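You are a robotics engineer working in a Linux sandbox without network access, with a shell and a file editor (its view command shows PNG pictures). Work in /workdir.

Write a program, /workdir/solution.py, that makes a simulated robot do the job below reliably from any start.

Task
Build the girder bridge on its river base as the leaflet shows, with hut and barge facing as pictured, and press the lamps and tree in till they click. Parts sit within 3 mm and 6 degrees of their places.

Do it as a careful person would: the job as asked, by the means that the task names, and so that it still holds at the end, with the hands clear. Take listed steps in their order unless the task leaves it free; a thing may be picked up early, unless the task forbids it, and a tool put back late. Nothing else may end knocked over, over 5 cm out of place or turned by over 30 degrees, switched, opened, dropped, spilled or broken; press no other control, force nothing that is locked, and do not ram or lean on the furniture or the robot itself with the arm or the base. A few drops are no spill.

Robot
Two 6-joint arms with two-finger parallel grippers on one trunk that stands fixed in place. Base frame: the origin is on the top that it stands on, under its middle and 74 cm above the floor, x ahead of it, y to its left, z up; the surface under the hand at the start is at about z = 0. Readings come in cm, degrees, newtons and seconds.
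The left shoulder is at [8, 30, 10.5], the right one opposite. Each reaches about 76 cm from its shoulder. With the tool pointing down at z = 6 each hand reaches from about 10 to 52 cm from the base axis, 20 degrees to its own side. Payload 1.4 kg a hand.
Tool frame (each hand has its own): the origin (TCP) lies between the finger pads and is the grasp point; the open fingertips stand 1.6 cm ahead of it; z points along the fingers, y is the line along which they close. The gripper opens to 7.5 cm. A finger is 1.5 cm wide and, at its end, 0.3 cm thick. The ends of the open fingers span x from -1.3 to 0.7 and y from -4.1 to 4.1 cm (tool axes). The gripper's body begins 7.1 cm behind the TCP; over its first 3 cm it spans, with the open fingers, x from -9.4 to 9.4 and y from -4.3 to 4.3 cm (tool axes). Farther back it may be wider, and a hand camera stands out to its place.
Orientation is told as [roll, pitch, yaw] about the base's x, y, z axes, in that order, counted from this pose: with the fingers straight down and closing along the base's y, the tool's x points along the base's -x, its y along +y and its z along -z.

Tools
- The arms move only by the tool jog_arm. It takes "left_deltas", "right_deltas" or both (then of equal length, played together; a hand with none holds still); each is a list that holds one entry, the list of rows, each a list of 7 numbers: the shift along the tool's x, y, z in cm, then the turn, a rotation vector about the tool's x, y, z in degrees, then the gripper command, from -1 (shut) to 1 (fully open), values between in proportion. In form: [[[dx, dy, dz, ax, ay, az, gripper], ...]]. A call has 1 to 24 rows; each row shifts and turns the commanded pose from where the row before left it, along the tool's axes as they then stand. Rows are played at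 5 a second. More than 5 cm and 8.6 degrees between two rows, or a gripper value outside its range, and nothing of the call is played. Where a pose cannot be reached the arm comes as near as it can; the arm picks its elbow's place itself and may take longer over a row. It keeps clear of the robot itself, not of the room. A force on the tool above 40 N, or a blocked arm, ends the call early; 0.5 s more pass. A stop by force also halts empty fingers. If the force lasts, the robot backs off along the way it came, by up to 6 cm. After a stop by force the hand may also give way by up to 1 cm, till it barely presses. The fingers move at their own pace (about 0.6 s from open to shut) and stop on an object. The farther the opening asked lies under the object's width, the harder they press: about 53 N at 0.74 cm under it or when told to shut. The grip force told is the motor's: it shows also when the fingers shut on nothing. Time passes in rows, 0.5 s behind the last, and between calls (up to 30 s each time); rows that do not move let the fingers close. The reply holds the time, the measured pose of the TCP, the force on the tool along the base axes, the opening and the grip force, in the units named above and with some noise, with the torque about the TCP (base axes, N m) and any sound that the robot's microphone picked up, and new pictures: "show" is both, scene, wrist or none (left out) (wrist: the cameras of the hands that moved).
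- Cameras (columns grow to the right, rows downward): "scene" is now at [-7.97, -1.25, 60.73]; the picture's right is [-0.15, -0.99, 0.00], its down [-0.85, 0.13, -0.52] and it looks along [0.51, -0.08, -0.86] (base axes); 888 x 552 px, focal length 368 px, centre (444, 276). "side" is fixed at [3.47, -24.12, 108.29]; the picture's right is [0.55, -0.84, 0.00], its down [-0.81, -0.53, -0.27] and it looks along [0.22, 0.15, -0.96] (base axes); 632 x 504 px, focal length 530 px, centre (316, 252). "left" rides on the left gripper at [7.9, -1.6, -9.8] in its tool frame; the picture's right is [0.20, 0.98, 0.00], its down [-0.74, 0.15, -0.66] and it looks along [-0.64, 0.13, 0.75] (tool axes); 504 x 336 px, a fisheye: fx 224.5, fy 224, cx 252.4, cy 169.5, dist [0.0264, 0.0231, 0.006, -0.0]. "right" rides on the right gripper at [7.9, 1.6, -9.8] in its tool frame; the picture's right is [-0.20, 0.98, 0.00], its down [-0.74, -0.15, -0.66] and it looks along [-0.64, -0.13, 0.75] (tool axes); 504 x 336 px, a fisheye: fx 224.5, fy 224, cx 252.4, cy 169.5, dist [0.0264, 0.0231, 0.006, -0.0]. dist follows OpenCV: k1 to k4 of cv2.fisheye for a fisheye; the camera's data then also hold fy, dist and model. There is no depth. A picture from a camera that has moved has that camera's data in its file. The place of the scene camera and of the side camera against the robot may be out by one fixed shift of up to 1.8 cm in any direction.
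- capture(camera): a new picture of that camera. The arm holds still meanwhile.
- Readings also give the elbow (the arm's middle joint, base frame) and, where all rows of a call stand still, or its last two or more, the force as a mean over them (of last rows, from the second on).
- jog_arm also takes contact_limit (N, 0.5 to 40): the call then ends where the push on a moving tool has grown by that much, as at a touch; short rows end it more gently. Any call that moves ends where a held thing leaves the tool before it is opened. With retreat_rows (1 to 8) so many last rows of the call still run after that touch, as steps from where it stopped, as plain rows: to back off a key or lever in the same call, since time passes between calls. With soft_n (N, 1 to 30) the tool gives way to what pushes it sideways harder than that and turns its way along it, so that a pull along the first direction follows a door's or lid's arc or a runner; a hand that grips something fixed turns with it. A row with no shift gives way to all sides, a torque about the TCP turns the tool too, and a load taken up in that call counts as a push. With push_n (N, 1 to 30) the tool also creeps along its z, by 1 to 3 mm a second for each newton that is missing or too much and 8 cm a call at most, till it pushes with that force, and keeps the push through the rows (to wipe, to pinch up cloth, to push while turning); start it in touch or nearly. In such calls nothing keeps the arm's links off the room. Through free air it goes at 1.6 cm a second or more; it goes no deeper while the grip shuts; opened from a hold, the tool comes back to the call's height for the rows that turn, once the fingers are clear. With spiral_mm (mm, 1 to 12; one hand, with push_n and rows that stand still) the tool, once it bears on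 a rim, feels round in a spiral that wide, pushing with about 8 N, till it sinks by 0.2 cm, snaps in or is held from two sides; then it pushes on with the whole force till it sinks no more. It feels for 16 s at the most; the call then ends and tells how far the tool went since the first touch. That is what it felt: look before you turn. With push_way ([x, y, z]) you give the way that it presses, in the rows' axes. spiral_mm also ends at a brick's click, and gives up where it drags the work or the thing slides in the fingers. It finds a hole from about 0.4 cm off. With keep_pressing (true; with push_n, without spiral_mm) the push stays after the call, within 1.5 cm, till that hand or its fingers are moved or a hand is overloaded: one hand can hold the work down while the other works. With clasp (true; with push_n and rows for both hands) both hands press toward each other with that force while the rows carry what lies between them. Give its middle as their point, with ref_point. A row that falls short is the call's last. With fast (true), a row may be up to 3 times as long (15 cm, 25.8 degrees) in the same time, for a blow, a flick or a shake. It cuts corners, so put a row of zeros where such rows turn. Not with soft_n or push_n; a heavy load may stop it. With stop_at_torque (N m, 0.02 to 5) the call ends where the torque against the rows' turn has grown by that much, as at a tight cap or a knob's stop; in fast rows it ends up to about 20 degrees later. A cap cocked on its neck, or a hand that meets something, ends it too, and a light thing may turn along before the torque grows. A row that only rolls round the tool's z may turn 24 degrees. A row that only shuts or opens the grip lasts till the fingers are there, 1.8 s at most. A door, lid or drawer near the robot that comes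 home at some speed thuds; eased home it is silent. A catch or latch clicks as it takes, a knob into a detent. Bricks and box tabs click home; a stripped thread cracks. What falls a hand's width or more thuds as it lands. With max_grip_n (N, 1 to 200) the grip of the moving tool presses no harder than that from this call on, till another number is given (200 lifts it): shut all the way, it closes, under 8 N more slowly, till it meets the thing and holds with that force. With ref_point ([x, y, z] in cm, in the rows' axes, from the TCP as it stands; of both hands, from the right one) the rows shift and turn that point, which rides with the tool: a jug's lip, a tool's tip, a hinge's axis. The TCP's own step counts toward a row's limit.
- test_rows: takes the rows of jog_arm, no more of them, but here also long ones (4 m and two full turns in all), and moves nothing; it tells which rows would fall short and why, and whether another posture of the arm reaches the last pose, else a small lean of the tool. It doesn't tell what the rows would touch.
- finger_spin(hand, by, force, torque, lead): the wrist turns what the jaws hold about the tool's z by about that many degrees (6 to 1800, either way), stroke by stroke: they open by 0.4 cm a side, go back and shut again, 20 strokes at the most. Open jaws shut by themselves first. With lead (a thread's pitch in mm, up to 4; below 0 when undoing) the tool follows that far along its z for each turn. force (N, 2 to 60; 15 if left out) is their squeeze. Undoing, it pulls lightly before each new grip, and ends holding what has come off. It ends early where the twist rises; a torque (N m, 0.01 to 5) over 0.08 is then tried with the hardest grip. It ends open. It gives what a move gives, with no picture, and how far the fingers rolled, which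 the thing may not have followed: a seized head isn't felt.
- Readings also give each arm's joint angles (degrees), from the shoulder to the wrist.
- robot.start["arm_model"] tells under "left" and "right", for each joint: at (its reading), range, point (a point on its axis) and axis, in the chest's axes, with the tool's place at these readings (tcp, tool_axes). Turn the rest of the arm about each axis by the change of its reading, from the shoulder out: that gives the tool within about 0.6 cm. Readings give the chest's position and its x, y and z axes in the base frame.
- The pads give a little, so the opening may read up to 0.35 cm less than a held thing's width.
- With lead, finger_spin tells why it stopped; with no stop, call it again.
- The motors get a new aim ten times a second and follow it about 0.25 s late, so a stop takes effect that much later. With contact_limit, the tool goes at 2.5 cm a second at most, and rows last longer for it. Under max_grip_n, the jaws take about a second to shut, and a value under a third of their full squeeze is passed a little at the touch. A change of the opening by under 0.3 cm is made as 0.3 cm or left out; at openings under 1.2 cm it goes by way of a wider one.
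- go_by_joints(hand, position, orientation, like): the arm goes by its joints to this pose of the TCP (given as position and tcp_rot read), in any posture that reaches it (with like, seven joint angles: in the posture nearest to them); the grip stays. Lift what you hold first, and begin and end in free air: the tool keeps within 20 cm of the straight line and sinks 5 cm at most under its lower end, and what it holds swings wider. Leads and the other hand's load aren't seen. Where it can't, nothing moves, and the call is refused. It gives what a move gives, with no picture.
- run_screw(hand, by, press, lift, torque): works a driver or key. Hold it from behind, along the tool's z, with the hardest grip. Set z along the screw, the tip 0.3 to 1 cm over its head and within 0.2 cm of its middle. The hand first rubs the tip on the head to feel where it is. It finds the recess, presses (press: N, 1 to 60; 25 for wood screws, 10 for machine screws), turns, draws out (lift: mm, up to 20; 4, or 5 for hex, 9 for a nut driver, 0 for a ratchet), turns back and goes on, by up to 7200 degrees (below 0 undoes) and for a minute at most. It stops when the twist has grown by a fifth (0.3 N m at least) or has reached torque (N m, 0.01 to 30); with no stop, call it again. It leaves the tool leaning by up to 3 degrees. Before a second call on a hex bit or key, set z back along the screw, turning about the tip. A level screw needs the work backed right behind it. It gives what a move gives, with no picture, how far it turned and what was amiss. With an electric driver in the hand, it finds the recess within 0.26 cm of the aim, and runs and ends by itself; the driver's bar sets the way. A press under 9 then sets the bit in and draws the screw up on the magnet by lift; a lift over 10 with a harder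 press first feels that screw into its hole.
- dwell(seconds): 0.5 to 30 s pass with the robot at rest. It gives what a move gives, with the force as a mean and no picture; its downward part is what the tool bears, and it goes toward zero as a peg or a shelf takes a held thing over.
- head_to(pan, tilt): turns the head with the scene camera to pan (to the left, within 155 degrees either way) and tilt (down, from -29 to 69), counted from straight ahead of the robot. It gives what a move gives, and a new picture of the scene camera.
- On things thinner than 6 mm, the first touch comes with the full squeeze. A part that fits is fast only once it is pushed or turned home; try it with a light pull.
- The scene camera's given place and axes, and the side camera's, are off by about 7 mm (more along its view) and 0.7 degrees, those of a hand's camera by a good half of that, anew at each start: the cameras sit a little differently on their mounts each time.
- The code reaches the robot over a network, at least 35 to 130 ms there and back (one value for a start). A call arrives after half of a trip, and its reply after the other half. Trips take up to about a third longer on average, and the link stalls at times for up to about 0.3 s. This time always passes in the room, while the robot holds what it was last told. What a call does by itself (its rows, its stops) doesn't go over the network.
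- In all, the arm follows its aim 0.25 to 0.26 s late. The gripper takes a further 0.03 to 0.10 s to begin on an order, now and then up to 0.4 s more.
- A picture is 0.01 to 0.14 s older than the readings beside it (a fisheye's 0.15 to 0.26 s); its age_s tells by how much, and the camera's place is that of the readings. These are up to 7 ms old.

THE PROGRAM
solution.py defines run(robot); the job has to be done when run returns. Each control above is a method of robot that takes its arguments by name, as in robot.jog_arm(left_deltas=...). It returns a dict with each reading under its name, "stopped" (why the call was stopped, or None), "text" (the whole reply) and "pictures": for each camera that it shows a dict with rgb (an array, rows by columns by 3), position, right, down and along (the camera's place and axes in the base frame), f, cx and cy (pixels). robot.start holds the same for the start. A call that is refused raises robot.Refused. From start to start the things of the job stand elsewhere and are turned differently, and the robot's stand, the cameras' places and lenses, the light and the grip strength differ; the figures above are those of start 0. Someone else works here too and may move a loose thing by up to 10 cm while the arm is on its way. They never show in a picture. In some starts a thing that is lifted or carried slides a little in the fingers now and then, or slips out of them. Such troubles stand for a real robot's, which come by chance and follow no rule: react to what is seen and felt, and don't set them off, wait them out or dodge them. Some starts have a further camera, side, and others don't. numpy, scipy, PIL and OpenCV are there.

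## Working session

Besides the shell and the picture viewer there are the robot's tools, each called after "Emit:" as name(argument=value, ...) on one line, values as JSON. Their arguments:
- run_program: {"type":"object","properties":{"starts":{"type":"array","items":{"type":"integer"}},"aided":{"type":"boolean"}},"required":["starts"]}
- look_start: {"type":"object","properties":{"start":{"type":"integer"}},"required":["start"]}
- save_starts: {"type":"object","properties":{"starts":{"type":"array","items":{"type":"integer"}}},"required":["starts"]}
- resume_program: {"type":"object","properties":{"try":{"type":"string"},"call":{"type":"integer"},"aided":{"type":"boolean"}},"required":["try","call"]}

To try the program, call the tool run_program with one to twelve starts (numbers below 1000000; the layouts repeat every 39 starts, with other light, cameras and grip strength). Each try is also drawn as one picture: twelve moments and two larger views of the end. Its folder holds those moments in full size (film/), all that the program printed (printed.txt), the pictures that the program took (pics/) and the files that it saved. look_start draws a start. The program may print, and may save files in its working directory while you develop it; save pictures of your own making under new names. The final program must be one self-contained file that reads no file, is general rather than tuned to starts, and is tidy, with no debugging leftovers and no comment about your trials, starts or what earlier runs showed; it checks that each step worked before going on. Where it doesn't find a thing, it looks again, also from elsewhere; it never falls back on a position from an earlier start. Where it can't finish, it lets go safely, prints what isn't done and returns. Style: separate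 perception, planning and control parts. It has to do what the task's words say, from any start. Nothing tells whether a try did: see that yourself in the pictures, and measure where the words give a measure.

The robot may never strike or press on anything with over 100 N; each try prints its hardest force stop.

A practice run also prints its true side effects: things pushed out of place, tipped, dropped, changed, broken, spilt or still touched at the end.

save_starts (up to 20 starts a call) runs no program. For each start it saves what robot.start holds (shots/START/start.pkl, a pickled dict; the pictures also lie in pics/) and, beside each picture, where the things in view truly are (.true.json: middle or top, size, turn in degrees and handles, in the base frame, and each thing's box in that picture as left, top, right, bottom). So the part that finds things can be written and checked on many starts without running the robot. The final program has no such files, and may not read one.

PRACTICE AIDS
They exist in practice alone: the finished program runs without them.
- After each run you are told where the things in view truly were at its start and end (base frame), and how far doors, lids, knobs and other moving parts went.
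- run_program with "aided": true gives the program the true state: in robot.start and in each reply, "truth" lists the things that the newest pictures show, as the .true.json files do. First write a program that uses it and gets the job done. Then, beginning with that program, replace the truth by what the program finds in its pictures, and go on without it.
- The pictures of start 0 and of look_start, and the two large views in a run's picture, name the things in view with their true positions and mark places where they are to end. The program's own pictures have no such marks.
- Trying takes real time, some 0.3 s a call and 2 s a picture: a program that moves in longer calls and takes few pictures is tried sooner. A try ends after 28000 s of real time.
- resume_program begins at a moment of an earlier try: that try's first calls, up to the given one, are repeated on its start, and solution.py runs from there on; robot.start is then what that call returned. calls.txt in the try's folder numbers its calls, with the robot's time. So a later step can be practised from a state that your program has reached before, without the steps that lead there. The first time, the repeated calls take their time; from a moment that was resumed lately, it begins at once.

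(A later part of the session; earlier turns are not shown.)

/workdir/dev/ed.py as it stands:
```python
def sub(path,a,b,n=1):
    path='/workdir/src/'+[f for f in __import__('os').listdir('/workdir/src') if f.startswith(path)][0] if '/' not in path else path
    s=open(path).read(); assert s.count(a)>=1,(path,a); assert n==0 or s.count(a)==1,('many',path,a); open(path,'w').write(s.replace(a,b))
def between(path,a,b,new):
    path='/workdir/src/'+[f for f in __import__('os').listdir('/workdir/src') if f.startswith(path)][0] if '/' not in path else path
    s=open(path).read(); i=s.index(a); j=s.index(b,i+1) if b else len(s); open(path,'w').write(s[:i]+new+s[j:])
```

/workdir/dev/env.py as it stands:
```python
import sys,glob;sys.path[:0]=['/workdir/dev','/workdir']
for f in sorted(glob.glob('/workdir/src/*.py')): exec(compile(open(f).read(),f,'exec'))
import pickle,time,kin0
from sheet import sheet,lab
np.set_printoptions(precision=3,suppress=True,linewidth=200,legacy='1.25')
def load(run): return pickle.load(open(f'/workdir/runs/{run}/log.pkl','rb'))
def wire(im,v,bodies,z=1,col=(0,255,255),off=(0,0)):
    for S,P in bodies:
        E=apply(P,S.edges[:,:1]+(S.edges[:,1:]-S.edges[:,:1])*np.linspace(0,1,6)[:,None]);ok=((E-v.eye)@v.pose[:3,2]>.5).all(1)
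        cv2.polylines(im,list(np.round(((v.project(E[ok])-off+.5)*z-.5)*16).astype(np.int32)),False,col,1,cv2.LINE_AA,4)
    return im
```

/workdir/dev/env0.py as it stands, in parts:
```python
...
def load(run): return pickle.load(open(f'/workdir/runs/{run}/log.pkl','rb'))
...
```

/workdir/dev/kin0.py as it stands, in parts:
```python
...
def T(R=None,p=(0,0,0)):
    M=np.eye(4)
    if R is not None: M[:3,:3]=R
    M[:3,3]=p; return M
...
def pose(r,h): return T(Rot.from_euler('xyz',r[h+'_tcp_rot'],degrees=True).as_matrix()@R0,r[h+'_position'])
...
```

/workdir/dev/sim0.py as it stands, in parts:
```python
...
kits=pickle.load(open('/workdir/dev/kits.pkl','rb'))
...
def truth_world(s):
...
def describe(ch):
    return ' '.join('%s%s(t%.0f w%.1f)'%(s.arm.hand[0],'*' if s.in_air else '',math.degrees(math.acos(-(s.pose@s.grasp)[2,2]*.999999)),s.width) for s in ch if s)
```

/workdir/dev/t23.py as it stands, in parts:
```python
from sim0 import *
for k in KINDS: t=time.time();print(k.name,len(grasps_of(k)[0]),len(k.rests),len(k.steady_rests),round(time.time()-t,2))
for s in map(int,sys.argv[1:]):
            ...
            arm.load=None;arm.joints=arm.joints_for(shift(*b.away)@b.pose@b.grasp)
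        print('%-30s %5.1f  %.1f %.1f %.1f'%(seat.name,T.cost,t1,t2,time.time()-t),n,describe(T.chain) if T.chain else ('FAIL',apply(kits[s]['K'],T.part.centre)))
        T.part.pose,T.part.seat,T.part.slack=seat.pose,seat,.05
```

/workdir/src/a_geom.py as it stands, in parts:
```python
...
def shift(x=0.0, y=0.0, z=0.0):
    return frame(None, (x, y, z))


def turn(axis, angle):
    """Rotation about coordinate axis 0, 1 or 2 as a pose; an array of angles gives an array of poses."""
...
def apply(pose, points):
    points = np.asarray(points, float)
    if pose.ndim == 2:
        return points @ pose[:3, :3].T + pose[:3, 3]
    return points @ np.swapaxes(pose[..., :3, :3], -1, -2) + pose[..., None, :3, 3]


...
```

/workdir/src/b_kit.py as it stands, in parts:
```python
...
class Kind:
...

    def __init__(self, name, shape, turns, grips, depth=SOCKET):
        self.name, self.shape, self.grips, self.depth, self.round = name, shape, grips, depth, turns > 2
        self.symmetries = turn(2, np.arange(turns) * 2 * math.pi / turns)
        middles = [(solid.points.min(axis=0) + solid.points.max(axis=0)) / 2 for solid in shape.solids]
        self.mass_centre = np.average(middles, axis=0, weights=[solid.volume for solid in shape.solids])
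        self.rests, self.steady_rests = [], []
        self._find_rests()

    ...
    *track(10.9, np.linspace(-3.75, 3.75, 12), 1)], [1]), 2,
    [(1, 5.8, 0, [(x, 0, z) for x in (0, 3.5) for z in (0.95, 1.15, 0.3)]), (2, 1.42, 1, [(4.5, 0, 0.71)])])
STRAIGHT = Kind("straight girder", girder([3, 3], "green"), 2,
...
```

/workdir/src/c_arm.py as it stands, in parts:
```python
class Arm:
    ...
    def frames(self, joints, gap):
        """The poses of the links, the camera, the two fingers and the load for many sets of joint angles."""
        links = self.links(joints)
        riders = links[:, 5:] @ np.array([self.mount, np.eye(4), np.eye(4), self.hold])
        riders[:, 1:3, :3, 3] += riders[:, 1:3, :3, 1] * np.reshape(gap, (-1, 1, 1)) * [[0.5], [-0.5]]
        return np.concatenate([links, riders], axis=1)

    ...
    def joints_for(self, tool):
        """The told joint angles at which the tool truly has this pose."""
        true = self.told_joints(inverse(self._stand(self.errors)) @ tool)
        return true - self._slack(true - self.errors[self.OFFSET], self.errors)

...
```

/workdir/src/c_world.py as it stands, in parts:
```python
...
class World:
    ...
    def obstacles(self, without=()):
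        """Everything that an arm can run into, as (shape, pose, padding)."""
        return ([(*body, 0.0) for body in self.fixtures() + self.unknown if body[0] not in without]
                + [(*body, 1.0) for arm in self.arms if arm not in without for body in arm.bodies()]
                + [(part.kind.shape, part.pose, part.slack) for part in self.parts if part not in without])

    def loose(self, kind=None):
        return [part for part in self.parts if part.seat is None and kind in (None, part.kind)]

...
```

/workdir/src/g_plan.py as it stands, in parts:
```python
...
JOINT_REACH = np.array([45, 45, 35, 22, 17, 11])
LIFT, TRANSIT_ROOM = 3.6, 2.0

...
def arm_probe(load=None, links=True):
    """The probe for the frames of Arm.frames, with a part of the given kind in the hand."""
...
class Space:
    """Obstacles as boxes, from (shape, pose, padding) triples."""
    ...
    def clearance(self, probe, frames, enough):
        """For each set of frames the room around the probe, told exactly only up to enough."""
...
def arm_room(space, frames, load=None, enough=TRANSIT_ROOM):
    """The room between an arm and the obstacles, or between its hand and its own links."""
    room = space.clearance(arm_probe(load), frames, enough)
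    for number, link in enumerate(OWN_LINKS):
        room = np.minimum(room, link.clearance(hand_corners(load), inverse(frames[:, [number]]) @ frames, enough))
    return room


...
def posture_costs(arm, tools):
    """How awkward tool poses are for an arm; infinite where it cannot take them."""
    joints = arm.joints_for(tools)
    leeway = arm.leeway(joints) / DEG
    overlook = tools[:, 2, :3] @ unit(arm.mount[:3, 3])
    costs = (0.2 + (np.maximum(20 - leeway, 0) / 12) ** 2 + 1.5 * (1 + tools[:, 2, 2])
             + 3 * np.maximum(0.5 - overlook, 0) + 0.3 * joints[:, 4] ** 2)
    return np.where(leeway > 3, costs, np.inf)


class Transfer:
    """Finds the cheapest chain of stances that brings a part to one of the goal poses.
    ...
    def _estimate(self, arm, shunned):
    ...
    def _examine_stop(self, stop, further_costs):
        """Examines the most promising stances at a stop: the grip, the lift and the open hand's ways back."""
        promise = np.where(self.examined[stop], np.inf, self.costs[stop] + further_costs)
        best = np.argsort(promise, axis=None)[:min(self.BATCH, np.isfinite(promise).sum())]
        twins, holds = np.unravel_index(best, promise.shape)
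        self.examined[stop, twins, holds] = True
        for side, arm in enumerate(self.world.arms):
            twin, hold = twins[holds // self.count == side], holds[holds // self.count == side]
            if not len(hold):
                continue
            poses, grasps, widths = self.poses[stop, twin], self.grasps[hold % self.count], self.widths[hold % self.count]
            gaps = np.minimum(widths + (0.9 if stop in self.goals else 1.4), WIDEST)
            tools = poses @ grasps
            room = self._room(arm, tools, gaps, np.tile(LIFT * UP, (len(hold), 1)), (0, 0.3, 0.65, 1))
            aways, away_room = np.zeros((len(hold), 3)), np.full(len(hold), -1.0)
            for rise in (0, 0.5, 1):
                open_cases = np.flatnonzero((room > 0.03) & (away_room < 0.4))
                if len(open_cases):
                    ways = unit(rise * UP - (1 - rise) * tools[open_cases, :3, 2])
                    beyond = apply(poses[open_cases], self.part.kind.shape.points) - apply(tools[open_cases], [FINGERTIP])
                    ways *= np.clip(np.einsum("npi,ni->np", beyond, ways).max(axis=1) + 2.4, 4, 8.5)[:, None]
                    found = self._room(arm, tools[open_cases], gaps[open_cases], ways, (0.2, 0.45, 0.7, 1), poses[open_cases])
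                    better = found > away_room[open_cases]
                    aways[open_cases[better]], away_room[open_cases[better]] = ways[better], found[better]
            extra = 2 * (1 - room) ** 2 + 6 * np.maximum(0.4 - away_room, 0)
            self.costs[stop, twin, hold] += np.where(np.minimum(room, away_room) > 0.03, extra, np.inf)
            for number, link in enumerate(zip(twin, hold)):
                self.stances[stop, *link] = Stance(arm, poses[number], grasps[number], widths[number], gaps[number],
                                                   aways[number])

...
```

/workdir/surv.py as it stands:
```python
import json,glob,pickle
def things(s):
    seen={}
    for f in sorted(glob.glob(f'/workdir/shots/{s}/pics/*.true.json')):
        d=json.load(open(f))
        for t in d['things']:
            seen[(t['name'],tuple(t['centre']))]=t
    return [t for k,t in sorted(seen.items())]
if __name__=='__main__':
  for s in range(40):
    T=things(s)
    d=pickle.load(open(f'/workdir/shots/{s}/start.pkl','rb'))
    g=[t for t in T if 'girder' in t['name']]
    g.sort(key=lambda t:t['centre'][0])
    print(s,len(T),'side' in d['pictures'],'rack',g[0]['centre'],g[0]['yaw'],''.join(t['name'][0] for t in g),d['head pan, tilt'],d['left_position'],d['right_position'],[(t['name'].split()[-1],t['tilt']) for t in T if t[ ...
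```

```bash
cd /workdir/dev; python - <<'E'
from ed import *
sub('g_','LIFT, TRANSIT_ROOM = 3.6, 2.0','TRANSIT_ROOM = 2.0')
sub('g_','np.tile(LIFT * UP, (len(hold), 1)), (0, 0.3, 0.65, 1))','np.tile(self.part.kind.lift * UP, (len(hold), 1)), (0, 0.5, 1))')
sub('g_','.max(axis=1) + 2.4, 4, 8.5)','.max(axis=1) + 1.8, 2.5, 8.5)')
sub('g_','(np.maximum(20 - leeway, 0) / 12) ** 2','(np.maximum(14 - leeway, 0) / 9) ** 2')
sub('b_','grips, depth=SOCKET):','grips, depth=SOCKET, lift=2.0):\n        self.lift = lift')
sub('b_','(2, 1.42, 1, [(4.5, 0, 0.71)])])','(2, 1.42, 1, [(4.5, 0, 0.71)])],\n    lift=3.0)')
s=open('t23.py').read().replace('LIFT','seat.kind.lift').replace("print('%-30s","if T.cost>7 or not all(n): print('%-30s").replace('for k in KINDS:','for k in []:')
open('t23.py','w').write(s)
E
(python t23.py $(seq 0 18) > /tmp/o1 &  python t23.py $(seq 19 38) > /tmp/o2; wait); cat /tmp/o1 /tmp/o2 | cut -c1-170
```

```text
start 0 [42.2 -5. ] 18
rear right straight girder      17.5  0.0 1.3 1.3 [] l(t30 w0.7) l*(t55 w0.7) r*(t80 w0.7) r(t75 w0.7)
front right straight girder     17.5  0.0 0.5 0.5 [] l(t30 w0.7) l*(t53 w0.7) r*(t83 w0.7) r(t75 w0.7)
start 1 [42.2  5. ] 18
rear right straight girder      17.4  0.1 1.5 1.5 [] l(t15 w0.7) l*(t64 w0.7) r*(t95 w0.7) r(t75 w0.7)
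front right straight girder     17.4  0.0 0.7 0.7 [] l(t15 w0.7) l*(t67 w0.7) r*(t93 w0.7) r(t75 w0.7)
barge                            inf  0.1 0.3 0.3 [] ('FAIL', array([16.389, 15.295,  1.5  ]))
start 2 [42.2 35. ] 18
rear left straight girder       21.4  0.1 3.6 3.6 [] l(t0 w0.7) l*(t79 w0.7) r*(t99 w0.7) r*(t78 w0.7) l*(t102 w0.7) l(t15 w0.7)
front left straight girder      21.0  0.1 1.6 1.6 [] l(t15 w0.7) l*(t91 w0.7) r*(t104 w0.7) r*(t110 w0.7) l*(t70 w0.7) l(t0 w0.7)
rear right straight girder      17.8  0.1 3.7 3.7 [] l(t30 w0.7) l*(t57 w0.7) r*(t56 w0.7) r(t75 w0.7)
front right straight girder     24.0  0.0 1.7 1.7 [] l(t45 w0.7) l*(t86 w0.7) r*(t91 w0.7) r*(t74 w0.7) l*(t106 w0.7) l(t0 w0.7)
rear middle bowed girder         inf  0.1 1.4 1.4 [] ('FAIL', array([29.5 , 70.2 ,  3.03]))
front middle bowed girder       20.2  0.1 0.6 0.6 [] l(t30 w0.7) l*(t83 w0.7) r*(t106 w0.7) r*(t99 w0.7) l*(t67 w0.7) l(t15 w0.7)
start 3 [37.2 30. ] 18
right deck                       inf  0.1 0.4 0.4 [] ('FAIL', array([14.5 ,  8.1 ,  0.71]))
front right straight girder     20.6  0.1 1.7 1.7 [] l(t15 w0.7) l*(t92 w0.7) r*(t102 w0.7) r*(t93 w0.7) l*(t87 w0.7) l(t0 w0.7)
rear middle bowed girder        20.9  0.1 1.7 1.7 [] l(t0 w0.7) l*(t99 w0.7) r*(t75 w0.7) r*(t88 w0.7) l*(t92 w0.7) l(t15 w0.7)
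barge                            9.9  0.1 0.5 0.5 [] l(t30 w1.6) l(t30 w1.6) l(t30 w1.6) l(t30 w1.6)
hut                              7.1  0.0 0.5 0.5 [] l(t0 w3.7) l(t0 w3.7) l(t30 w3.7) l(t30 w3.7)
start 4 [ 42.2 -10. ] 18
rear right straight girder      24.1  0.1 10.3 10.3 [] r(t45 w0.7) r*(t56 w0.7) l*(t93 w3.0) l*(t98 w3.0) r*(t90 w0.7) r(t30 w0.7)
front right straight girder      inf  0.0 9.8 9.8 [] ('FAIL', array([44.7 , 25.2 ,  2.43]))
start 5 [42.2 25. ] 18
right abutment                   7.2  0.0 0.4 0.4 [] r(t30 w4.4) r(t30 w4.4) l(t15 w4.4) l(t15 w4.4)
right pier                       8.6  0.0 1.3 1.3 [] r(t22 w5.0) r(t22 w5.0) l(t38 w5.0) l(t45 w5.0)
rear right straight girder      17.9  0.1 4.3 4.3 [] l(t30 w0.7) l*(t90 w0.7) r*(t60 w0.7) r(t75 w0.7)
front right straight girder     21.0  0.0 2.0 2.0 [] l(t15 w0.7) l*(t104 w0.7) r*(t86 w0.7) r*(t82 w0.7) l*(t98 w0.7) l(t0 w0.7)
rear middle bowed girder         inf  0.1 1.2 1.2 [] ('FAIL', array([29.5 , 60.2 ,  3.03]))
front middle bowed girder       18.8  0.1 1.0 1.0 [] l(t15 w0.7) l*(t101 w0.7) r*(t94 w0.7) r*(t89 w0.7) l*(t77 w0.7) l(t15 w0.7)
barge                            8.9  0.1 0.3 0.3 [] l(t15 w2.2) l(t15 w2.2) l(t30 w1.6) l(t30 w1.6)
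start 6 [42.2  0. ] 18
rear right straight girder      17.5  0.1 2.3 2.3 [] l(t30 w0.7) l*(t63 w0.7) r*(t93 w0.7) r(t75 w0.7)
front right straight girder     17.5  0.1 1.0 1.0 [] l(t15 w0.7) l*(t60 w0.7) r*(t83 w0.7) r(t75 w0.7)
hut                             14.6  0.0 1.3 1.3 [] l(t27 w3.4) l*(t61 w3.4) r*(t92 w3.7) r(t45 w3.7)
start 7 [42.2  5. ] 18
right deck                       inf  0.0 0.3 0.3 [] ('FAIL', array([19.2 , 28.9 ,  0.71]))
rear right straight girder      17.4  0.1 2.3 2.3 [] l(t15 w0.7) l*(t56 w0.7) r*(t73 w0.7) r(t75 w0.7)
front right straight girder     17.4  0.1 1.0 1.0 [] l(t15 w0.7) l*(t62 w0.7) r*(t94 w0.7) r(t75 w0.7)
start 8 [42.2 15. ] 18
right footing                    inf  0.0 0.4 0.4 [] ('FAIL', array([ 62.3, -14.2,   1.3]))
right deck                      11.5  0.1 1.0 1.0 [] l(t15 w5.8) l(t15 w5.8) l(t30 w5.8) l(t30 w5.8)
start 9 [ 42.2 -10. ] 18
right pier                       9.9  0.0 0.8 0.8 [] r(t23 w5.0) r(t60 w5.0) r(t0 w5.0) r(t0 w5.0)
rear right straight girder      24.1  0.1 10.3 10.3 [] r(t45 w0.7) r*(t76 w0.7) l*(t83 w3.0) l*(t96 w3.0) r*(t61 w0.7) r(t30 w0.7)
front right straight girder      inf  0.0 9.4 9.4 [] ('FAIL', array([44.7 , 25.2 ,  2.43]))
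start 10 [42.2  5. ] 18
left abutment                   13.3  0.0 2.4 2.4 [] r(t0 w5.6) r(t0 w5.6) l(t30 w5.6) l(t60 w5.6) l(t0 w5.6) l(t0 w5.6)
right abutment                   inf  0.0 0.4 0.4 [] ('FAIL', array([ 57.8, -22.3,   2.2]))
rear right straight girder      17.4  0.1 2.2 2.2 [] l(t15 w0.7) l*(t75 w0.7) r*(t96 w0.7) r(t75 w0.7)
front right straight girder     17.4  0.1 1.1 1.1 [] l(t15 w0.7) l*(t68 w0.7) r*(t94 w0.7) r(t75 w0.7)
start 11 [42.2  5. ] 18
right pier                       8.8  0.1 1.2 1.2 [] r(t22 w5.0) r(t22 w5.0) l(t38 w5.0) l(t45 w5.0)
rear right straight girder      17.4  0.1 2.1 2.1 [] l(t15 w0.7) l*(t80 w0.7) r*(t102 w0.7) r(t75 w0.7)
front right straight girder     17.4  0.1 1.2 1.2 [] l(t15 w0.7) l*(t60 w0.7) r*(t93 w0.7) r(t75 w0.7)
hut                             11.2  0.0 0.5 0.5 [] l(t45 w2.7) l(t45 w2.7) l(t30 w3.7) l(t30 w3.7)
start 12 [42.2  5. ] 18
rear right straight girder      17.4  0.1 2.1 2.1 [] l(t15 w0.7) l*(t68 w0.7) r*(t86 w0.7) r(t75 w0.7)
front right straight girder     17.4  0.1 1.2 1.2 [] l(t15 w0.7) l*(t65 w0.7) r*(t84 w0.7) r(t75 w0.7)
start 13 [42.2 15. ] 18
start 14 [ 42.2 -15. ] 18
rear left straight girder       17.9  0.2 3.0 3.0 [] r(t30 w0.7) r*(t58 w0.7) l*(t55 w0.7) l(t75 w0.7)
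front left straight girder      17.9  0.2 2.3 2.3 [] r(t30 w0.7) r*(t70 w0.7) l*(t59 w0.7) l(t75 w0.7)
rear right straight girder      24.0  0.0 12.5 12.5 [] r(t45 w0.7) r*(t81 w0.7) l*(t113 w0.7) l*(t104 w0.7) r*(t76 w0.7) r(t30 w0.7)
front right straight girder      inf  0.0 9.3 9.3 [] ('FAIL', array([44.7 , 20.2 ,  2.43]))
start 15 [42.2  5. ] 18
right abutment                  10.2  0.0 0.4 0.4 [] r(t45 w4.4) r(t45 w4.4) r(t15 w5.6) r(t15 w5.6)
right deck                       inf  0.1 0.3 0.3 [] ('FAIL', array([19.5 , 20.4 ,  0.71]))
rear right straight girder      17.4  0.1 2.2 2.2 [] l(t15 w0.7) l*(t53 w0.7) r*(t86 w0.7) r(t75 w0.7)
front right straight girder     17.4  0.0 0.9 0.9 [] l(t15 w0.7) l*(t56 w0.7) r*(t67 w0.7) r(t75 w0.7)
hut                             14.9  0.0 1.1 1.1 [] l(t3 w3.7) l(t3 w3.7) r(t42 w3.7) r(t45 w3.7) l(t30 w3.7) l(t30 w3.7)
start 16 [42.2 25. ] 18
right pier                       9.7  0.0 0.6 0.6 [] r(t45 w5.0) r(t45 w5.0) l(t0 w5.0) l(t0 w5.0)
right deck                       inf  0.1 0.4 0.4 [] ('FAIL', array([18.8 , -0.8 ,  0.71]))
rear right straight girder      17.9  0.1 4.3 4.3 [] l(t30 w0.7) l*(t66 w0.7) r*(t66 w0.7) r(t75 w0.7)
front right straight girder     21.0  0.1 1.9 1.9 [] l(t15 w0.7) l*(t93 w0.7) r*(t98 w0.7) r*(t100 w0.7) l*(t80 w0.7) l(t0 w0.7)
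rear middle bowed girder         inf  0.1 1.2 1.2 [] ('FAIL', array([29.5 , 60.2 ,  3.03]))
front middle bowed girder       18.8  0.1 1.1 1.1 [] l(t15 w0.7) l*(t96 w0.7) r*(t89 w0.7) r*(t89 w0.7) l*(t80 w0.7) l(t15 w0.7)
barge                            8.9  0.1 0.5 0.5 [] l(t15 w2.2) l(t15 w2.2) l(t30 w1.6) l(t30 w1.6)
hut                             10.3  0.0 0.6 0.6 [] l(t42 w3.7) l(t45 w3.7) l(t30 w3.7) l(t30 w3.7)
start 17 [37.2 30. ] 18
right footing                    inf  0.0 0.3 0.3 [] ('FAIL', array([53.4,  3.6,  1.3]))
front right straight girder     20.6  0.0 1.5 1.5 [] l(t15 w0.7) l*(t100 w0.7) r*(t92 w0.7) r*(t110 w0.7) l*(t70 w0.7) l(t0 w0.7)
rear middle bowed girder        20.9  0.1 2.6 2.6 [] l(t0 w0.7) l*(t92 w0.7) r*(t88 w0.7) r*(t73 w0.7) l*(t108 w0.7) l(t15 w0.7)
barge                            9.8  0.1 0.6 0.6 [] l(t30 w1.6) l(t30 w1.6) l(t30 w1.6) l(t30 w1.6)
start 18 [ 42.2 -15. ] 18
right pier                       9.1  0.0 0.6 0.6 [] r(t38 w5.0) r(t45 w5.0) r(t0 w5.0) r(t0 w5.0)
rear left straight girder       17.9  0.3 3.3 3.3 [] r(t30 w0.7) r*(t75 w0.7) l*(t73 w0.7) l(t75 w0.7)
front left straight girder      17.9  0.2 2.6 2.6 [] r(t30 w0.7) r*(t58 w0.7) l*(t63 w0.7) l(t75 w0.7)
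rear right straight girder      24.1  0.0 13.2 13.2 [] r(t45 w0.7) r*(t91 w0.7) l*(t99 w0.7) l*(t83 w0.7) r*(t96 w0.7) r(t30 w0.7)
front right straight girder      inf  0.0 10.1 10.1 [] ('FAIL', array([44.7 , 20.2 ,  2.43]))
start 19 [37.2 40. ] 18
rear left straight girder       21.7  0.2 5.5 5.5 [] l(t15 w0.7) l*(t84 w0.7) r*(t96 w0.7) r*(t110 w0.7) l*(t70 w0.7) l(t15 w0.7)
front left straight girder      21.8  0.1 3.8 3.8 [] l(t15 w0.7) l*(t97 w0.7) r*(t83 w0.7) r*(t80 w0.7) l*(t100 w0.7) l(t15 w0.7)
rear right straight girder      17.7  0.1 2.9 2.9 [] l(t30 w0.7) l*(t67 w0.7) r*(t60 w0.7) r(t75 w0.7)
front right straight girder     23.7  0.0 1.6 1.6 [] l(t45 w0.7) l*(t52 w0.7) r*(t93 w0.7) r*(t87 w0.7) l*(t93 w0.7) l(t0 w0.7)
hut                             11.2  0.1 0.6 0.6 [] l(t45 w2.7) l(t45 w2.7) l(t30 w3.7) l(t30 w3.7)
tree                             inf  0.1 0.4 0.4 [] ('FAIL', array([11.2  , 30.   ,  4.175]))
start 20 [42.2 -5. ] 18
rear right straight girder      17.5  0.0 1.6 1.6 [] l(t30 w0.7) l*(t54 w0.7) r*(t86 w0.7) r(t75 w0.7)
front right straight girder     17.5  0.1 0.9 0.9 [] l(t30 w0.7) l*(t67 w0.7) r*(t91 w0.7) r(t75 w0.7)
right lamp                       3.9  0.3 0.3 2.4 [False, 3] r(t45 w1.4) r(t45 w1.4)
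start 21 [ 42.2 -10. ] 18
right abutment                  13.3  0.0 1.0 1.0 [] r(t0 w5.6) r(t0 w5.6) r(t45 w5.6) r(t45 w5.6) r(t0 w5.6) r(t0 w5.6)
right deck                       inf  0.1 0.4 0.4 [] ('FAIL', array([18.3 ,  6.1 ,  0.71]))
rear right straight girder      24.1  0.1 11.5 11.5 [] r(t45 w0.7) r*(t63 w0.7) l*(t87 w3.0) l*(t103 w3.0) r*(t85 w0.7) r(t30 w0.7)
front right straight girder      inf  0.0 9.7 9.7 [] ('FAIL', array([44.7 , 25.2 ,  2.43]))
start 22 [42.2 25. ] 18
right footing                    8.0  0.0 0.5 0.5 [] r(t15 w5.6) r(t15 w5.6) l(t0 w5.6) l(t0 w5.6)
right pier                       7.8  0.1 0.9 0.9 [] l(t38 w5.0) l(t45 w5.0) l(t0 w5.0) l(t0 w5.0)
rear right straight girder      17.9  0.1 4.4 4.4 [] l(t30 w0.7) l*(t80 w0.7) r*(t72 w0.7) r(t75 w0.7)
front right straight girder     21.0  0.0 2.0 2.0 [] l(t15 w0.7) l*(t94 w0.7) r*(t98 w0.7) r*(t91 w0.7) l*(t89 w0.7) l(t0 w0.7)
rear middle bowed girder         inf  0.1 1.0 1.0 [] ('FAIL', array([29.5 , 60.2 ,  3.03]))
front middle bowed girder       18.8  0.1 1.1 1.1 [] l(t15 w0.7) l*(t94 w0.7) r*(t101 w0.7) r*(t103 w0.7) l*(t69 w0.7) l(t15 w0.7)
barge                            8.9  0.1 0.5 0.5 [] l(t15 w2.2) l(t15 w2.2) l(t30 w1.6) l(t30 w1.6)
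start 23 [42.2 25. ] 18
left abutment                    8.0  0.0 1.2 1.2 [] r(t0 w5.6) r(t0 w5.6) l(t45 w5.6) l(t45 w5.6)
right abutment                   9.2  0.0 0.6 0.6 [] r(t45 w4.4) r(t45 w4.4) l(t15 w4.4) l(t15 w4.4)
rear right straight girder      17.9  0.1 4.3 4.3 [] l(t30 w0.7) l*(t81 w0.7) r*(t73 w0.7) r(t75 w0.7)
front right straight girder     21.0  0.1 2.1 2.1 [] l(t15 w0.7) l*(t98 w0.7) r*(t91 w0.7) r*(t91 w0.7) l*(t89 w0.7) l(t0 w0.7)
rear middle bowed girder         inf  0.1 1.3 1.3 [] ('FAIL', array([29.5 , 60.2 ,  3.03]))
front middle bowed girder       18.8  0.0 1.0 1.0 [] l(t15 w0.7) l*(t93 w0.7) r*(t102 w0.7) r*(t86 w0.7) l*(t79 w0.7) l(t15 w0.7)
barge                            8.9  0.1 0.6 0.6 [] l(t15 w2.2) l(t15 w2.2) l(t30 w1.6) l(t30 w1.6)
hut                             20.6  0.0 2.1 2.1 [] l(t42 w3.4) l(t42 w3.4) r(t42 w3.7) r(t45 w3.7) l(t30 w3.7) l(t30 w3.7)
start 24 [42.2  0. ] 18
right abutment                   7.1  0.1 0.4 0.4 [] r(t30 w4.4) r(t30 w4.4) r(t0 w5.6) r(t0 w5.6)
right deck                       inf  0.1 0.3 0.3 [] ('FAIL', array([18.2 , 25.5 ,  0.71]))
rear right straight girder      17.5  0.1 2.3 2.3 [] l(t30 w0.7) l*(t71 w0.7) r*(t86 w0.7) r(t75 w0.7)
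front right straight girder     17.5  0.1 0.9 0.9 [] l(t15 w0.7) l*(t48 w0.7) r*(t88 w0.7) r(t75 w0.7)
start 25 [42.2 -5. ] 18
rear right straight girder      17.5  0.0 2.1 2.1 [] l(t30 w0.7) l*(t62 w0.7) r*(t102 w0.7) r(t75 w0.7)
front right straight girder     18.2  0.1 1.0 1.0 [] l(t30 w0.7) l*(t73 w0.7) r*(t56 w0.7) r(t75 w0.7)
right lamp                       3.9  0.4 0.4 2.5 [False, 3] r(t45 w1.4) r(t45 w1.4)
start 26 [42.2 25. ] 18
right footing                    inf  0.0 0.4 0.4 [] ('FAIL', array([63.2, -3.3,  1.3]))
right deck                       inf  0.0 0.2 0.2 [] ('FAIL', array([18.9 , 38.5 ,  0.71]))
rear right straight girder      17.9  0.1 3.8 3.8 [] l(t30 w0.7) l*(t63 w0.7) r*(t69 w0.7) r(t75 w0.7)
front right straight girder     21.0  0.1 1.9 1.9 [] l(t15 w0.7) l*(t102 w0.7) r*(t92 w0.7) r*(t101 w0.7) l*(t79 w0.7) l(t0 w0.7)
rear middle bowed girder         inf  0.1 1.2 1.2 [] ('FAIL', array([29.5 , 60.2 ,  3.03]))
front middle bowed girder       18.8  0.1 1.0 1.0 [] l(t15 w0.7) l*(t92 w0.7) r*(t103 w0.7) r*(t86 w0.7) l*(t88 w0.7) l(t15 w0.7)
barge                            8.9  0.1 0.6 0.6 [] l(t15 w2.2) l(t15 w2.2) l(t30 w1.6) l(t30 w1.6)
hut                             11.2  0.0 0.3 0.3 [] l(t45 w2.7) l(t45 w2.7) l(t30 w3.7) l(t30 w3.7)
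start 27 [42.2 25. ] 18
right abutment                   8.0  0.0 0.4 0.4 [] r(t0 w5.6) r(t0 w5.6) l(t45 w5.6) l(t45 w5.6)
rear right straight girder      17.9  0.1 3.7 3.7 [] l(t30 w0.7) l*(t54 w0.7) r*(t73 w0.7) r(t75 w0.7)
front right straight girder     21.0  0.1 1.9 1.9 [] l(t15 w0.7) l*(t74 w0.7) r*(t117 w0.7) r*(t85 w0.7) l*(t95 w0.7) l(t0 w0.7)
rear middle bowed girder         inf  0.1 1.2 1.2 [] ('FAIL', array([29.5 , 60.2 ,  3.03]))
front middle bowed girder       18.8  0.1 1.0 1.0 [] l(t15 w0.7) l*(t101 w0.7) r*(t94 w0.7) r*(t88 w0.7) l*(t88 w0.7) l(t15 w0.7)
barge                            8.9  0.1 0.5 0.5 [] l(t15 w2.2) l(t15 w2.2) l(t30 w1.6) l(t30 w1.6)
start 28 [42.2 25. ] 18
right footing                    8.2  0.0 0.8 0.8 [] r(t30 w5.6) r(t30 w5.6) l(t0 w5.6) l(t0 w5.6)
rear right straight girder      17.9  0.1 3.9 3.9 [] l(t30 w0.7) l*(t72 w0.7) r*(t79 w0.7) r(t75 w0.7)
front right straight girder     21.0  0.0 1.9 1.9 [] l(t15 w0.7) l*(t86 w0.7) r*(t105 w0.7) r*(t75 w0.7) l*(t105 w0.7) l(t0 w0.7)
rear middle bowed girder         inf  0.1 1.2 1.2 [] ('FAIL', array([29.5 , 60.2 ,  3.03]))
front middle bowed girder       18.8  0.1 1.0 1.0 [] l(t15 w0.7) l*(t88 w0.7) r*(t94 w0.7) r*(t99 w0.7) l*(t76 w0.7) l(t15 w0.7)
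barge                           10.3  0.1 0.5 0.5 [] l(t0 w1.6) l(t0 w1.6) l(t30 w1.6) l(t30 w1.6)
start 29 [42.2 25. ] 18
rear right straight girder      17.9  0.1 3.9 3.9 [] l(t30 w0.7) l*(t72 w0.7) r*(t74 w0.7) r(t75 w0.7)
front right straight girder     21.0  0.1 2.0 2.0 [] l(t15 w0.7) l*(t97 w0.7) r*(t97 w0.7) r*(t102 w0.7) l*(t78 w0.7) l(t0 w0.7)
rear middle bowed girder         inf  0.1 1.2 1.2 [] ('FAIL', array([29.5 , 60.2 ,  3.03]))
front middle bowed girder       18.8  0.1 1.0 1.0 [] l(t15 w0.7) l*(t82 w0.7) r*(t111 w0.7) r*(t87 w0.7) l*(t78 w0.7) l(t15 w0.7)
barge                            8.9  0.1 0.4 0.4 [] l(t15 w2.2) l(t15 w2.2) l(t30 w1.6) l(t30 w1.6)
start 30 [42.2 25. ] 18
right abutment                  11.2  0.0 0.5 0.5 [] r(t60 w5.6) r(t30 w5.6) l(t45 w5.6) l(t45 w5.6)
left pier                        7.1  0.0 1.5 1.5 [] r(t30 w5.0) r(t30 w5.0) l(t0 w5.0) l(t0 w5.0)
right pier                       8.2  0.0 1.2 1.2 [] r(t5 w1.8) r(t5 w1.8) l(t40 w2.8) l(t45 w2.8)
right deck                       inf  0.0 0.3 0.3 [] ('FAIL', array([19.4 , 54.2 ,  0.71]))
rear right straight girder      17.9  0.1 3.7 3.7 [] l(t30 w0.7) l*(t65 w0.7) r*(t72 w0.7) r(t75 w0.7)
front right straight girder     21.0  0.0 1.9 1.9 [] l(t15 w0.7) l*(t72 w0.7) r*(t113 w0.7) r*(t88 w0.7) l*(t92 w0.7) l(t0 w0.7)
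rear middle bowed girder         inf  0.1 1.1 1.1 [] ('FAIL', array([29.5 , 60.2 ,  3.03]))
front middle bowed girder       18.8  0.1 0.9 0.9 [] l(t15 w0.7) l*(t94 w0.7) r*(t100 w0.7) r*(t92 w0.7) l*(t73 w0.7) l(t15 w0.7)
barge                            8.9  0.1 0.5 0.5 [] l(t15 w2.2) l(t15 w2.2) l(t30 w1.6) l(t30 w1.6)
start 31 [ 42.2 -10. ] 18
right footing                    inf  0.0 0.4 0.4 [] ('FAIL', array([ 57.4, -39.7,   1.3]))
right deck                       inf  0.1 0.4 0.4 [] ('FAIL', array([19.7 , -3.3 ,  0.71]))
rear right straight girder      24.1  0.1 10.8 10.8 [] r(t45 w0.7) r*(t61 w0.7) l*(t86 w3.0) l*(t88 w3.0) r*(t61 w0.7) r(t30 w0.7)
front right straight girder      inf  0.0 8.4 8.4 [] ('FAIL', array([44.7 , 25.2 ,  2.43]))
hut                              8.4  0.0 0.4 0.4 [] l(t30 w3.7) l(t30 w3.7) r(t30 w3.7) r(t30 w3.7)
start 32 [42.2  0. ] 18
right deck                      12.4  0.1 0.9 0.9 [] r(t0 w5.8) r(t0 w5.8) r(t15 w5.8) r(t15 w5.8)
rear right straight girder      17.5  0.1 2.2 2.2 [] l(t30 w0.7) l*(t86 w0.7) r*(t93 w0.7) r(t75 w0.7)
front right straight girder     17.5  0.1 1.0 1.0 [] l(t15 w0.7) l*(t79 w0.7) r*(t100 w0.7) r(t75 w0.7)
start 33 [42.2 25. ] 18
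right footing                    7.1  0.0 0.0 0.1 [3, 3] l(t45 w5.6) l(t45 w5.6)
left abutment                    8.0  0.1 1.0 1.0 [] l(t0 w5.6) l(t0 w5.6) l(t45 w5.6) l(t45 w5.6)
rear right straight girder      17.9  0.1 3.9 3.9 [] l(t30 w0.7) l*(t61 w0.7) r*(t63 w0.7) r(t75 w0.7)
front right straight girder     21.0  0.0 1.9 1.9 [] l(t15 w0.7) l*(t110 w0.7) r*(t81 w0.7) r*(t91 w0.7) l*(t89 w0.7) l(t0 w0.7)
rear middle bowed girder         inf  0.1 1.2 1.2 [] ('FAIL', array([29.5 , 60.2 ,  3.03]))
front middle bowed girder       18.8  0.1 1.4 1.4 [] l(t15 w0.7) l*(t95 w0.7) r*(t84 w0.7) r*(t96 w0.7) l*(t78 w0.7) l(t15 w0.7)
barge                            8.9  0.1 0.5 0.5 [] l(t15 w2.2) l(t15 w2.2) l(t30 w1.6) l(t30 w1.6)
start 34 [42.2 -5. ] 18
rear right straight girder      17.5  0.0 2.0 2.0 [] l(t30 w0.7) l*(t64 w0.7) r*(t87 w0.7) r(t75 w0.7)
front right straight girder     17.5  0.1 0.9 0.9 [] l(t30 w0.7) l*(t55 w0.7) r*(t76 w0.7) r(t75 w0.7)
hut                              inf  0.0 0.3 0.3 [] ('FAIL', array([57.1  , 21.3  ,  1.294]))
right lamp                       3.9  0.2 0.2 2.0 [False, 3] r(t45 w1.4) r(t45 w1.4)
start 35 [ 42.2 -15. ] 18
right pier                       7.9  0.1 0.7 0.7 [] r(t38 w5.0) r(t45 w5.0) r(t0 w5.0) r(t0 w5.0)
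right deck                       7.7  0.1 0.1 0.5 [4, 3] r(t45 w5.8) r(t45 w5.8)
rear left straight girder       17.9  0.4 3.8 3.8 [] r(t30 w0.7) r*(t64 w0.7) l*(t65 w0.7) l(t75 w0.7)
front left straight girder      17.9  0.2 2.6 2.6 [] r(t30 w0.7) r*(t66 w0.7) l*(t72 w0.7) l(t75 w0.7)
rear right straight girder      24.0  0.0 11.6 11.6 [] r(t45 w0.7) r*(t99 w0.7) l*(t84 w0.7) l*(t83 w0.7) r*(t97 w0.7) r(t30 w0.7)
front right straight girder      inf  0.0 9.0 9.0 [] ('FAIL', array([44.7 , 20.2 ,  2.43]))
start 36 [ 42.2 -15. ] 18
rear left straight girder       17.9  0.3 3.4 3.4 [] r(t30 w0.7) r*(t65 w0.7) l*(t74 w0.7) l(t75 w0.7)
front left straight girder      17.9  0.2 2.5 2.5 [] r(t30 w0.7) r*(t52 w0.7) l*(t63 w0.7) l(t75 w0.7)
rear right straight girder      24.1  0.0 12.6 12.6 [] r(t45 w0.7) r*(t102 w0.7) l*(t86 w0.7) l*(t68 w0.7) r*(t104 w0.7) r(t30 w0.7)
front right straight girder      inf  0.0 9.1 9.2 [] ('FAIL', array([44.7 , 20.2 ,  2.43]))
start 37 [42.2 -5. ] 18
rear right straight girder      17.5  0.0 1.9 1.9 [] l(t30 w0.7) l*(t58 w0.7) r*(t88 w0.7) r(t75 w0.7)
front right straight girder     17.5  0.1 0.8 0.8 [] l(t30 w0.7) l*(t61 w0.7) r*(t103 w0.7) r(t75 w0.7)
right lamp                       3.9  0.3 0.3 2.4 [False, 3] r(t45 w1.4) r(t45 w1.4)
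start 38 [42.2 -5. ] 18
right deck                       inf  0.1 0.2 0.2 [] ('FAIL', array([ 54.1 , -34.5 ,   0.71]))
rear right straight girder      17.5  0.0 1.8 1.8 [] l(t30 w0.7) l*(t42 w0.7) r*(t92 w0.7) r(t75 w0.7)
front right straight girder     17.5  0.1 0.8 0.8 [] l(t30 w0.7) l*(t52 w0.7) r*(t90 w0.7) r(t75 w0.7)
right lamp                       3.9  0.3 0.3 2.6 [False, 3] r(t45 w1.4) r(t45 w1.4)
```

```bash
cd /workdir/dev; cat > t24.py <<'E'
from sim0 import *
r=pickle.load(open('/workdir/shots/0/start.pkl','rb'))
print([j['range'] for j in r['arm_model']['right']['joints']] if 'joints' in r['arm_model']['right'] else r['arm_model']['right'])
def why(w,p,goal,stop):
    T=Transfer(w,p,[goal]);c0=np.concatenate([T._estimate(a,()) for a in w.arms],axis=2)
    while (np.isfinite(T.costs[stop])&~T.examined[stop]).any(): T._examine_stop(stop,np.zeros(2*T.count))
    print(p.kind.name,p.centre,'ik',np.isfinite(c0[stop]).sum(),'ok',np.isfinite(T.costs[stop]).sum())
    for i in np.argsort(c0[stop],axis=None)[:min(6,np.isfinite(c0[stop]).sum())]:
        t,h=np.unravel_index(i,c0[stop].shape);s=T.stances[stop,t,h];q=s.arm.joints_for(s.pose@s.grasp);F=s.arm.frames(q[None],s.gap)
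        obs=w.obstacles([*w.arms,p]);d=[Space([o]).clearance(arm_probe(),F,1)[0] for o in obs];k=int(np.argmin(d))
        print('  ',describe([s]),'%.1f'%T.costs[stop,t,h],np.round(q/DEG),'room %.2f'%d[k],k,'self %.2f'%arm_room(Space([obs[4]]),F)[0],s.away,np.round(s.arm.joints_for(shift(*s.away)@s.pose@s.grasp)/DEG))
for s,xy in((31,(57.4,-39.7)),(8,(62.3,-14.2)),(17,(53.4,3.6)),(10,(57.8,-22.3)),(38,(54.1,-34.5)),(34,(57.1,21.3)),(7,(19.2,28.9))):
    w=truth_world(s);p=min(w.parts,key=lambda p:np.linalg.norm(apply(kits[s]['K'],p.centre)[:2]-xy));print(s,[(t['yaw'],t['tilt']) for t in surv.things(s) if abs(t['centre'][0]-xy[0])<.1],end=' ');why(w,p,SEATS[0].pose,0)
w=truth_world(5)
for seat in SEATS:
    p=w.loose(seat.kind)[0]
    if seat.kind is BOWED: why(w,p,seat.pose,1);break
    p.pose,p.seat,p.slack=seat.pose,seat,.05
E
python t24.py
```

```text
{'at': [0.26, 24.84, 0.0, 72.85, 82.09, 89.8, 0.37], 'range': [[-148.0, 173.0], [-88.0, 118.0], [0.0, 0.0], [2.0, 175.0], [-88.0, 88.0], [2.0, 178.0], [-118.0, 118.0]], 'point': [[6.0, -30.0, -4.09], [8.0, -29.99, 0.0], [8.0, -29.99, 0.0], [19.09, -29.94, 23.96], [44.17, -29.82, 26.63], [48.15, -29.81, 19.25], [44.21, -29.81, 15.7]], 'axis': [[0.0, 0.0, 1.0], [-0.0046, 1.0, 0.0], [0.0, 0.0, 0.0], [-0.0046, 1.0, 0.0], [-0.0046, 1.0, 0.0], [-1.0, -0.0046, -0.0039], [0.0039, 0.0036, -1.0]], 'slides': [False, False, False, False, False, False, False], 'tcp': [39.87, -29.76, 2.58], 'tool_axes': [[-1.0, 0.0018, -0.0039], [0.0018, 1.0, 0.0036], [0.0039, 0.0036, -1.0]]}
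31 [(18.0, 0)] footing [ 15.2 -29.7   1.3] ik 26 ok 0
   r(t30 w3.0) inf [   3.   49.   69.   53.   29. -108.] room -1.37 5 self 0.97 [0. 0. 0.] [   3.   49.   69.   53.   29. -108.]
   r(t30 w3.0) inf [   3.   49.   68.   55.   29. -108.] room -1.37 5 self 1.67 [0. 0. 0.] [   3.   49.   68.   55.   29. -108.]
   r(t15 w3.0) inf [   0.   51.   58.   67.   14. -108.] room -1.17 5 self 2.00 [0. 0. 0.] [   0.   51.   58.   67.   14. -108.]
   r(t30 w3.0) inf [   5.   48.   69.   55.   29. -105.] room -1.38 5 self 1.67 [0. 0. 0.] [   5.   48.   69.   55.   29. -105.]
   r(t15 w3.0) inf [  -2.   52.   55.   68.   14. -110.] room -1.39 5 self 2.00 [0. 0. 0.] [  -2.   52.   55.   68.   14. -110.]
   r(t15 w3.0) inf [  -2.   53.   56.   66.   14. -110.] room -1.35 5 self 2.00 [0. 0. 0.] [  -2.   53.   56.   66.   14. -110.]
8 [(170.0, 0)] footing [ 20.1 -29.2   1.3] ik 4 ok 0
   r(t45 w5.6) inf [20. 46. 71. 22. 21. 23.] room -0.00 5 self 2.00 [0. 0. 0.] [20. 46. 71. 22. 21. 23.]
   r(t45 w5.6) inf [20. 46. 72. 20. 21. 23.] room -0.06 5 self 2.00 [0. 0. 0.] [20. 46. 72. 20. 21. 23.]
   r(t30 w5.6) inf [18. 63. 34. 55. 13. 25.] room 0.25 3 self 2.00 [0. 0. 0.] [18. 63. 34. 55. 13. 25.]
   r(t45 w3.0) inf [ -1.  71.  33.  67. -45. 102.] room -0.62 3 self 0.08 [0. 0. 0.] [ -1.  71.  33.  67. -45. 102.]
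17 [(47.0, 0)] footing [ 16.2 -26.4   1.3] ik 12 ok 0
   l(t30 w3.0) inf [-28.  46.  67.  38.   8.  13.] room -1.13 5 self 2.00 [0. 0. 0.] [-28.  46.  67.  38.   8.  13.]
   l(t30 w3.0) inf [-28.  45.  66.  40.   8.  13.] room -1.01 5 self 2.00 [0. 0. 0.] [-28.  45.  66.  40.   8.  13.]
   r(t30 w5.6) inf [ 34.  58.  45.  48.  -7. -11.] room -0.84 5 self 2.00 [0. 0. 0.] [ 34.  58.  45.  48.  -7. -11.]
   r(t30 w5.6) inf [ 34.  58.  43.  50.  -7. -11.] room -0.86 5 self 2.00 [0. 0. 0.] [ 34.  58.  43.  50.  -7. -11.]
   l(t30 w3.0) inf [-28.  51.  56.  44.   8.  13.] room -0.10 5 self 2.00 [0. 0. 0.] [-28.  51.  56.  44.   8.  13.]
   l(t30 w3.0) inf [-27.  41.  74.  36.   8.  14.] room -0.92 5 self 2.00 [0. 0. 0.] [-27.  41.  74.  36.   8.  14.]
10 [(-11.0, 90)] abutment [ 15.6 -27.3   2.2] ik 10 ok 0
   r(t15 w5.6) inf [ 9. 55. 44. 66.  5. 19.] room -0.08 5 self 2.00 [0. 0. 0.] [ 9. 55. 44. 66.  5. 19.]
   r(t30 w5.6) inf [ 9. 46. 64. 41. 10. 18.] room -0.33 9 self 2.00 [0. 0. 0.] [ 9. 46. 64. 41. 10. 18.]
   r(t30 w5.6) inf [10. 42. 71. 38. 10. 19.] room -0.13 9 self 2.00 [0. 0. 0.] [10. 42. 71. 38. 10. 19.]
   r(t30 w5.6) inf [11. 38. 78. 36. 11. 19.] room -0.08 5 self 2.00 [0. 0. 0.] [11. 38. 78. 36. 11. 19.]
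   r(t45 w5.6) inf [11. 35. 90. 12. 16. 16.] room -0.24 9 self 2.00 [0. 0. 0.] [11. 35. 90. 12. 16. 16.]
   r(t45 w5.6) inf [12. 32. 95. 10. 16. 17.] room -0.24 5 self 2.00 [0. 0. 0.] [12. 32. 95. 10. 16. 17.]
38 [(-116.0, 7)] deck [ 11.9  -29.5    0.71] ik 66 ok 0
   r(t0 w5.8) inf [-10.  49.  61.  70.   0. 106.] room -1.43 2 self 2.00 [0. 0. 0.] [-10.  49.  61.  70.   0. 106.]
   r(t0 w5.8) inf [-10.  49.  60.  71.   0. 106.] room -0.78 2 self 2.00 [0. 0. 0.] [-10.  49.  60.  71.   0. 106.]
   r(t0 w5.8) inf [-10.  49.  60.  72.   0. 106.] room -0.58 2 self 2.00 [0. 0. 0.] [-10.  49.  60.  72.   0. 106.]
   r(t15 w5.8) inf [ -6.  50.  56.  69. -14. -69.] room -0.74 2 self 2.00 [0. 0. 0.] [ -6.  50.  56.  69. -14. -69.]
   r(t15 w5.8) inf [ -6.  50.  56.  68. -14. -69.] room -0.94 2 self 2.00 [0. 0. 0.] [ -6.  50.  56.  68. -14. -69.]
   r(t15 w5.8) inf [ -6.  50.  57.  67. -14. -69.] room -1.59 2 self 2.00 [0. 0. 0.] [ -6.  50.  57.  67. -14. -69.]
34 [(154.0, 87)] hut [14.9   26.3    1.294] ik 25 ok 0
   l(t18 w3.7) inf [-19.  59.  45.  74. -18.  97.] room -1.31 5 self 2.00 [0. 0. 0.] [-19.  59.  45.  74. -18.  97.]
   l(t18 w3.4) inf [-21.  58.  46.  74. -18.  95.] room -1.34 5 self 1.42 [0. 0. 0.] [-21.  58.  46.  74. -18.  95.]
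   l(t18 w3.7) inf [-19.  59.  46.  73. -18.  98.] room -1.36 5 self 2.00 [0. 0. 0.] [-19.  59.  46.  73. -18.  98.]
   l(t18 w3.7) inf [-19.  59.  44.  75. -18.  98.] room -1.38 5 self 2.00 [0. 0. 0.] [-19.  59.  44.  75. -18.  98.]
   l(t18 w3.4) inf [-20.  59.  47.  73. -18.  96.] room -1.37 5 self 1.54 [0. 0. 0.] [-20.  59.  47.  73. -18.  96.]
   l(t18 w3.4) inf [-20.  59.  45.  75. -18.  96.] room -1.33 5 self 2.00 [0. 0. 0.] [-20.  59.  45.  75. -18.  96.]
7 [(-93.0, 11)] deck [-23.    23.9    0.71] ik 96 ok 0
   l(t0 w5.8) inf [ 13. -27. 150.  58.  -0. -74.] room -0.58 2 self 2.00 [0. 0. 0.] [ 13. -27. 150.  58.  -0. -74.]
   l(t0 w5.8) inf [ 13. -27. 150.  57.  -0. -74.] room -0.78 2 self 2.00 [0. 0. 0.] [ 13. -27. 150.  57.  -0. -74.]
   l(t0 w5.8) inf [ 13. -26. 151.  55.  -0. -74.] room -1.43 2 self 2.00 [0. 0. 0.] [ 13. -26. 151.  55.  -0. -74.]
   l(t0 w5.8) inf [-22. -26. 149.  57.   0.  71.] room -0.58 2 self 2.00 [0. 0. 0.] [-22. -26. 149.  57.   0.  71.]
   l(t0 w5.8) inf [-22. -26. 150.  57.   0.  71.] room -0.78 2 self 2.00 [0. 0. 0.] [-22. -26. 150.  57.   0.  71.]
   l(t0 w5.8) inf [-22. -25. 151.  55.   0.  71.] room -1.43 2 self 2.00 [0. 0. 0.] [-22. -25. 151.  55.   0.  71.]
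bowed girder [-12.7   35.2    3.03] ik 99 ok 0
   l(t15 w0.7) inf [  5.  33.  67.  81.  15. -85.] room 0.07 16 self 2.00 [0. 0. 0.] [  5.  33.  67.  81.  15. -85.]
   l(t30 w0.7) inf [ 10.  36.  69.  81.  30. -78.] room 0.06 16 self 2.00 [0. 0. 0.] [ 10.  36.  69.  81.  30. -78.]
   l(t15 w0.7) inf [  2.  33.  68.  80.  15. -88.] room 0.07 16 self 2.00 [0. 0. 0.] [  2.  33.  68.  80.  15. -88.]
   l(t15 w0.7) inf [  5.  34.  65.  83.  15. -85.] room 0.77 16 self 2.00 [0. 0. 0.] [  5.  34.  65.  83.  15. -85.]
   l(t30 w0.7) inf [  7.  35.  71.  79.  30. -81.] room 0.06 16 self 2.00 [0. 0. 0.] [  7.  35.  71.  79.  30. -81.]
   l(t15 w0.7) inf [-6. 33. 62. 83. 15. 83.] room -0.03 16 self 2.00 [0. 0. 0.] [-6. 33. 62. 83. 15. 83.]
```

```bash
cd /workdir/dev; cat > t25.py <<'E'
from sim0 import *
w=truth_world(5)
for seat in SEATS:
    p=w.loose(seat.kind)[0]
    if seat.kind is BOWED: break
    p.pose,p.seat,p.slack=seat.pose,seat,.05
a=w.arms[0];obs=w.obstacles([*w.arms,p])
for tw in BOWED.symmetries:
  for t in range(-60,61,15):
    T=seat.pose@tw@shift(z=2.9)@turn(1,math.pi+t*DEG)@shift(*-FINGERTIP);q=a.joints_for(T);F=a.frames(q[None],1.6)
    d=[Space([o]).clearance(arm_probe(),F,1)[0] for o in obs];k=int(np.argmin(d))
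    print(t,np.round(q/DEG),'%.2f'%d[k],k,'camz %.1f'%F[0,6,2,3],np.round(a.joints_for(shift(z=2)@T)[3]/DEG),np.round(a.joints_for(T@shift(z=-4)@np.eye(4))[3]/DEG))
E
python t25.py
```

```text
-60 [ -23.   60.   29.  126.  -53. -130.] -0.42 20 camz 10.1 nan nan
-45 [ -19.   47.   43.  107.  -42. -116.] 0.13 20 camz 13.6 115.0 nan
-30 [ -13.   40.   51.   96.  -29. -105.] 0.58 16 camz 16.9 103.0 114.0
-15 [ -7.  35.  57.  90. -15. -98.] 0.67 16 camz 19.9 95.0 103.0
0 [ -1.  33.  62.  85.   0. -91.] 0.83 16 camz 22.3 91.0 97.0
15 [  5.  34.  65.  83.  15. -85.] 0.77 16 camz 24.0 88.0 94.0
30 [ 10.  36.  67.  82.  30. -78.] 0.76 16 camz 24.9 87.0 93.0
45 [ 14.  41.  68.  85.  43. -71.] -0.60 18 camz 24.8 89.0 96.0
60 [ 16.  48.  67.  91.  56. -60.] -0.75 15 camz 23.9 95.0 104.0
-60 [ 11.  41.  62.  96.  59. 111.] -0.83 15 camz 10.1 100.0 110.0
-45 [ 6. 35. 63. 87. 45. 98.] 0.13 18 camz 13.6 92.0 100.0
-30 [-0. 33. 62. 85. 30. 90.] 0.58 16 camz 16.9 90.0 96.0
-15 [-6. 34. 60. 85. 15. 83.] 0.67 16 camz 19.9 90.0 97.0
0 [-13.  36.  57.  87.   0.  77.] 0.83 16 camz 22.3 93.0 100.0
15 [-18.  41.  53.  91. -14.  71.] 0.77 16 camz 24.0 97.0 106.0
30 [-23.  48.  48.  97. -27.  64.] 0.76 16 camz 24.9 103.0 nan
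45 [-26.  56.  42. 106. -39.  56.] -0.60 20 camz 24.8 112.0 nan
60 [-28.  68.  31. 120. -50.  44.] -0.76 5 camz 23.9 127.0 nan
```

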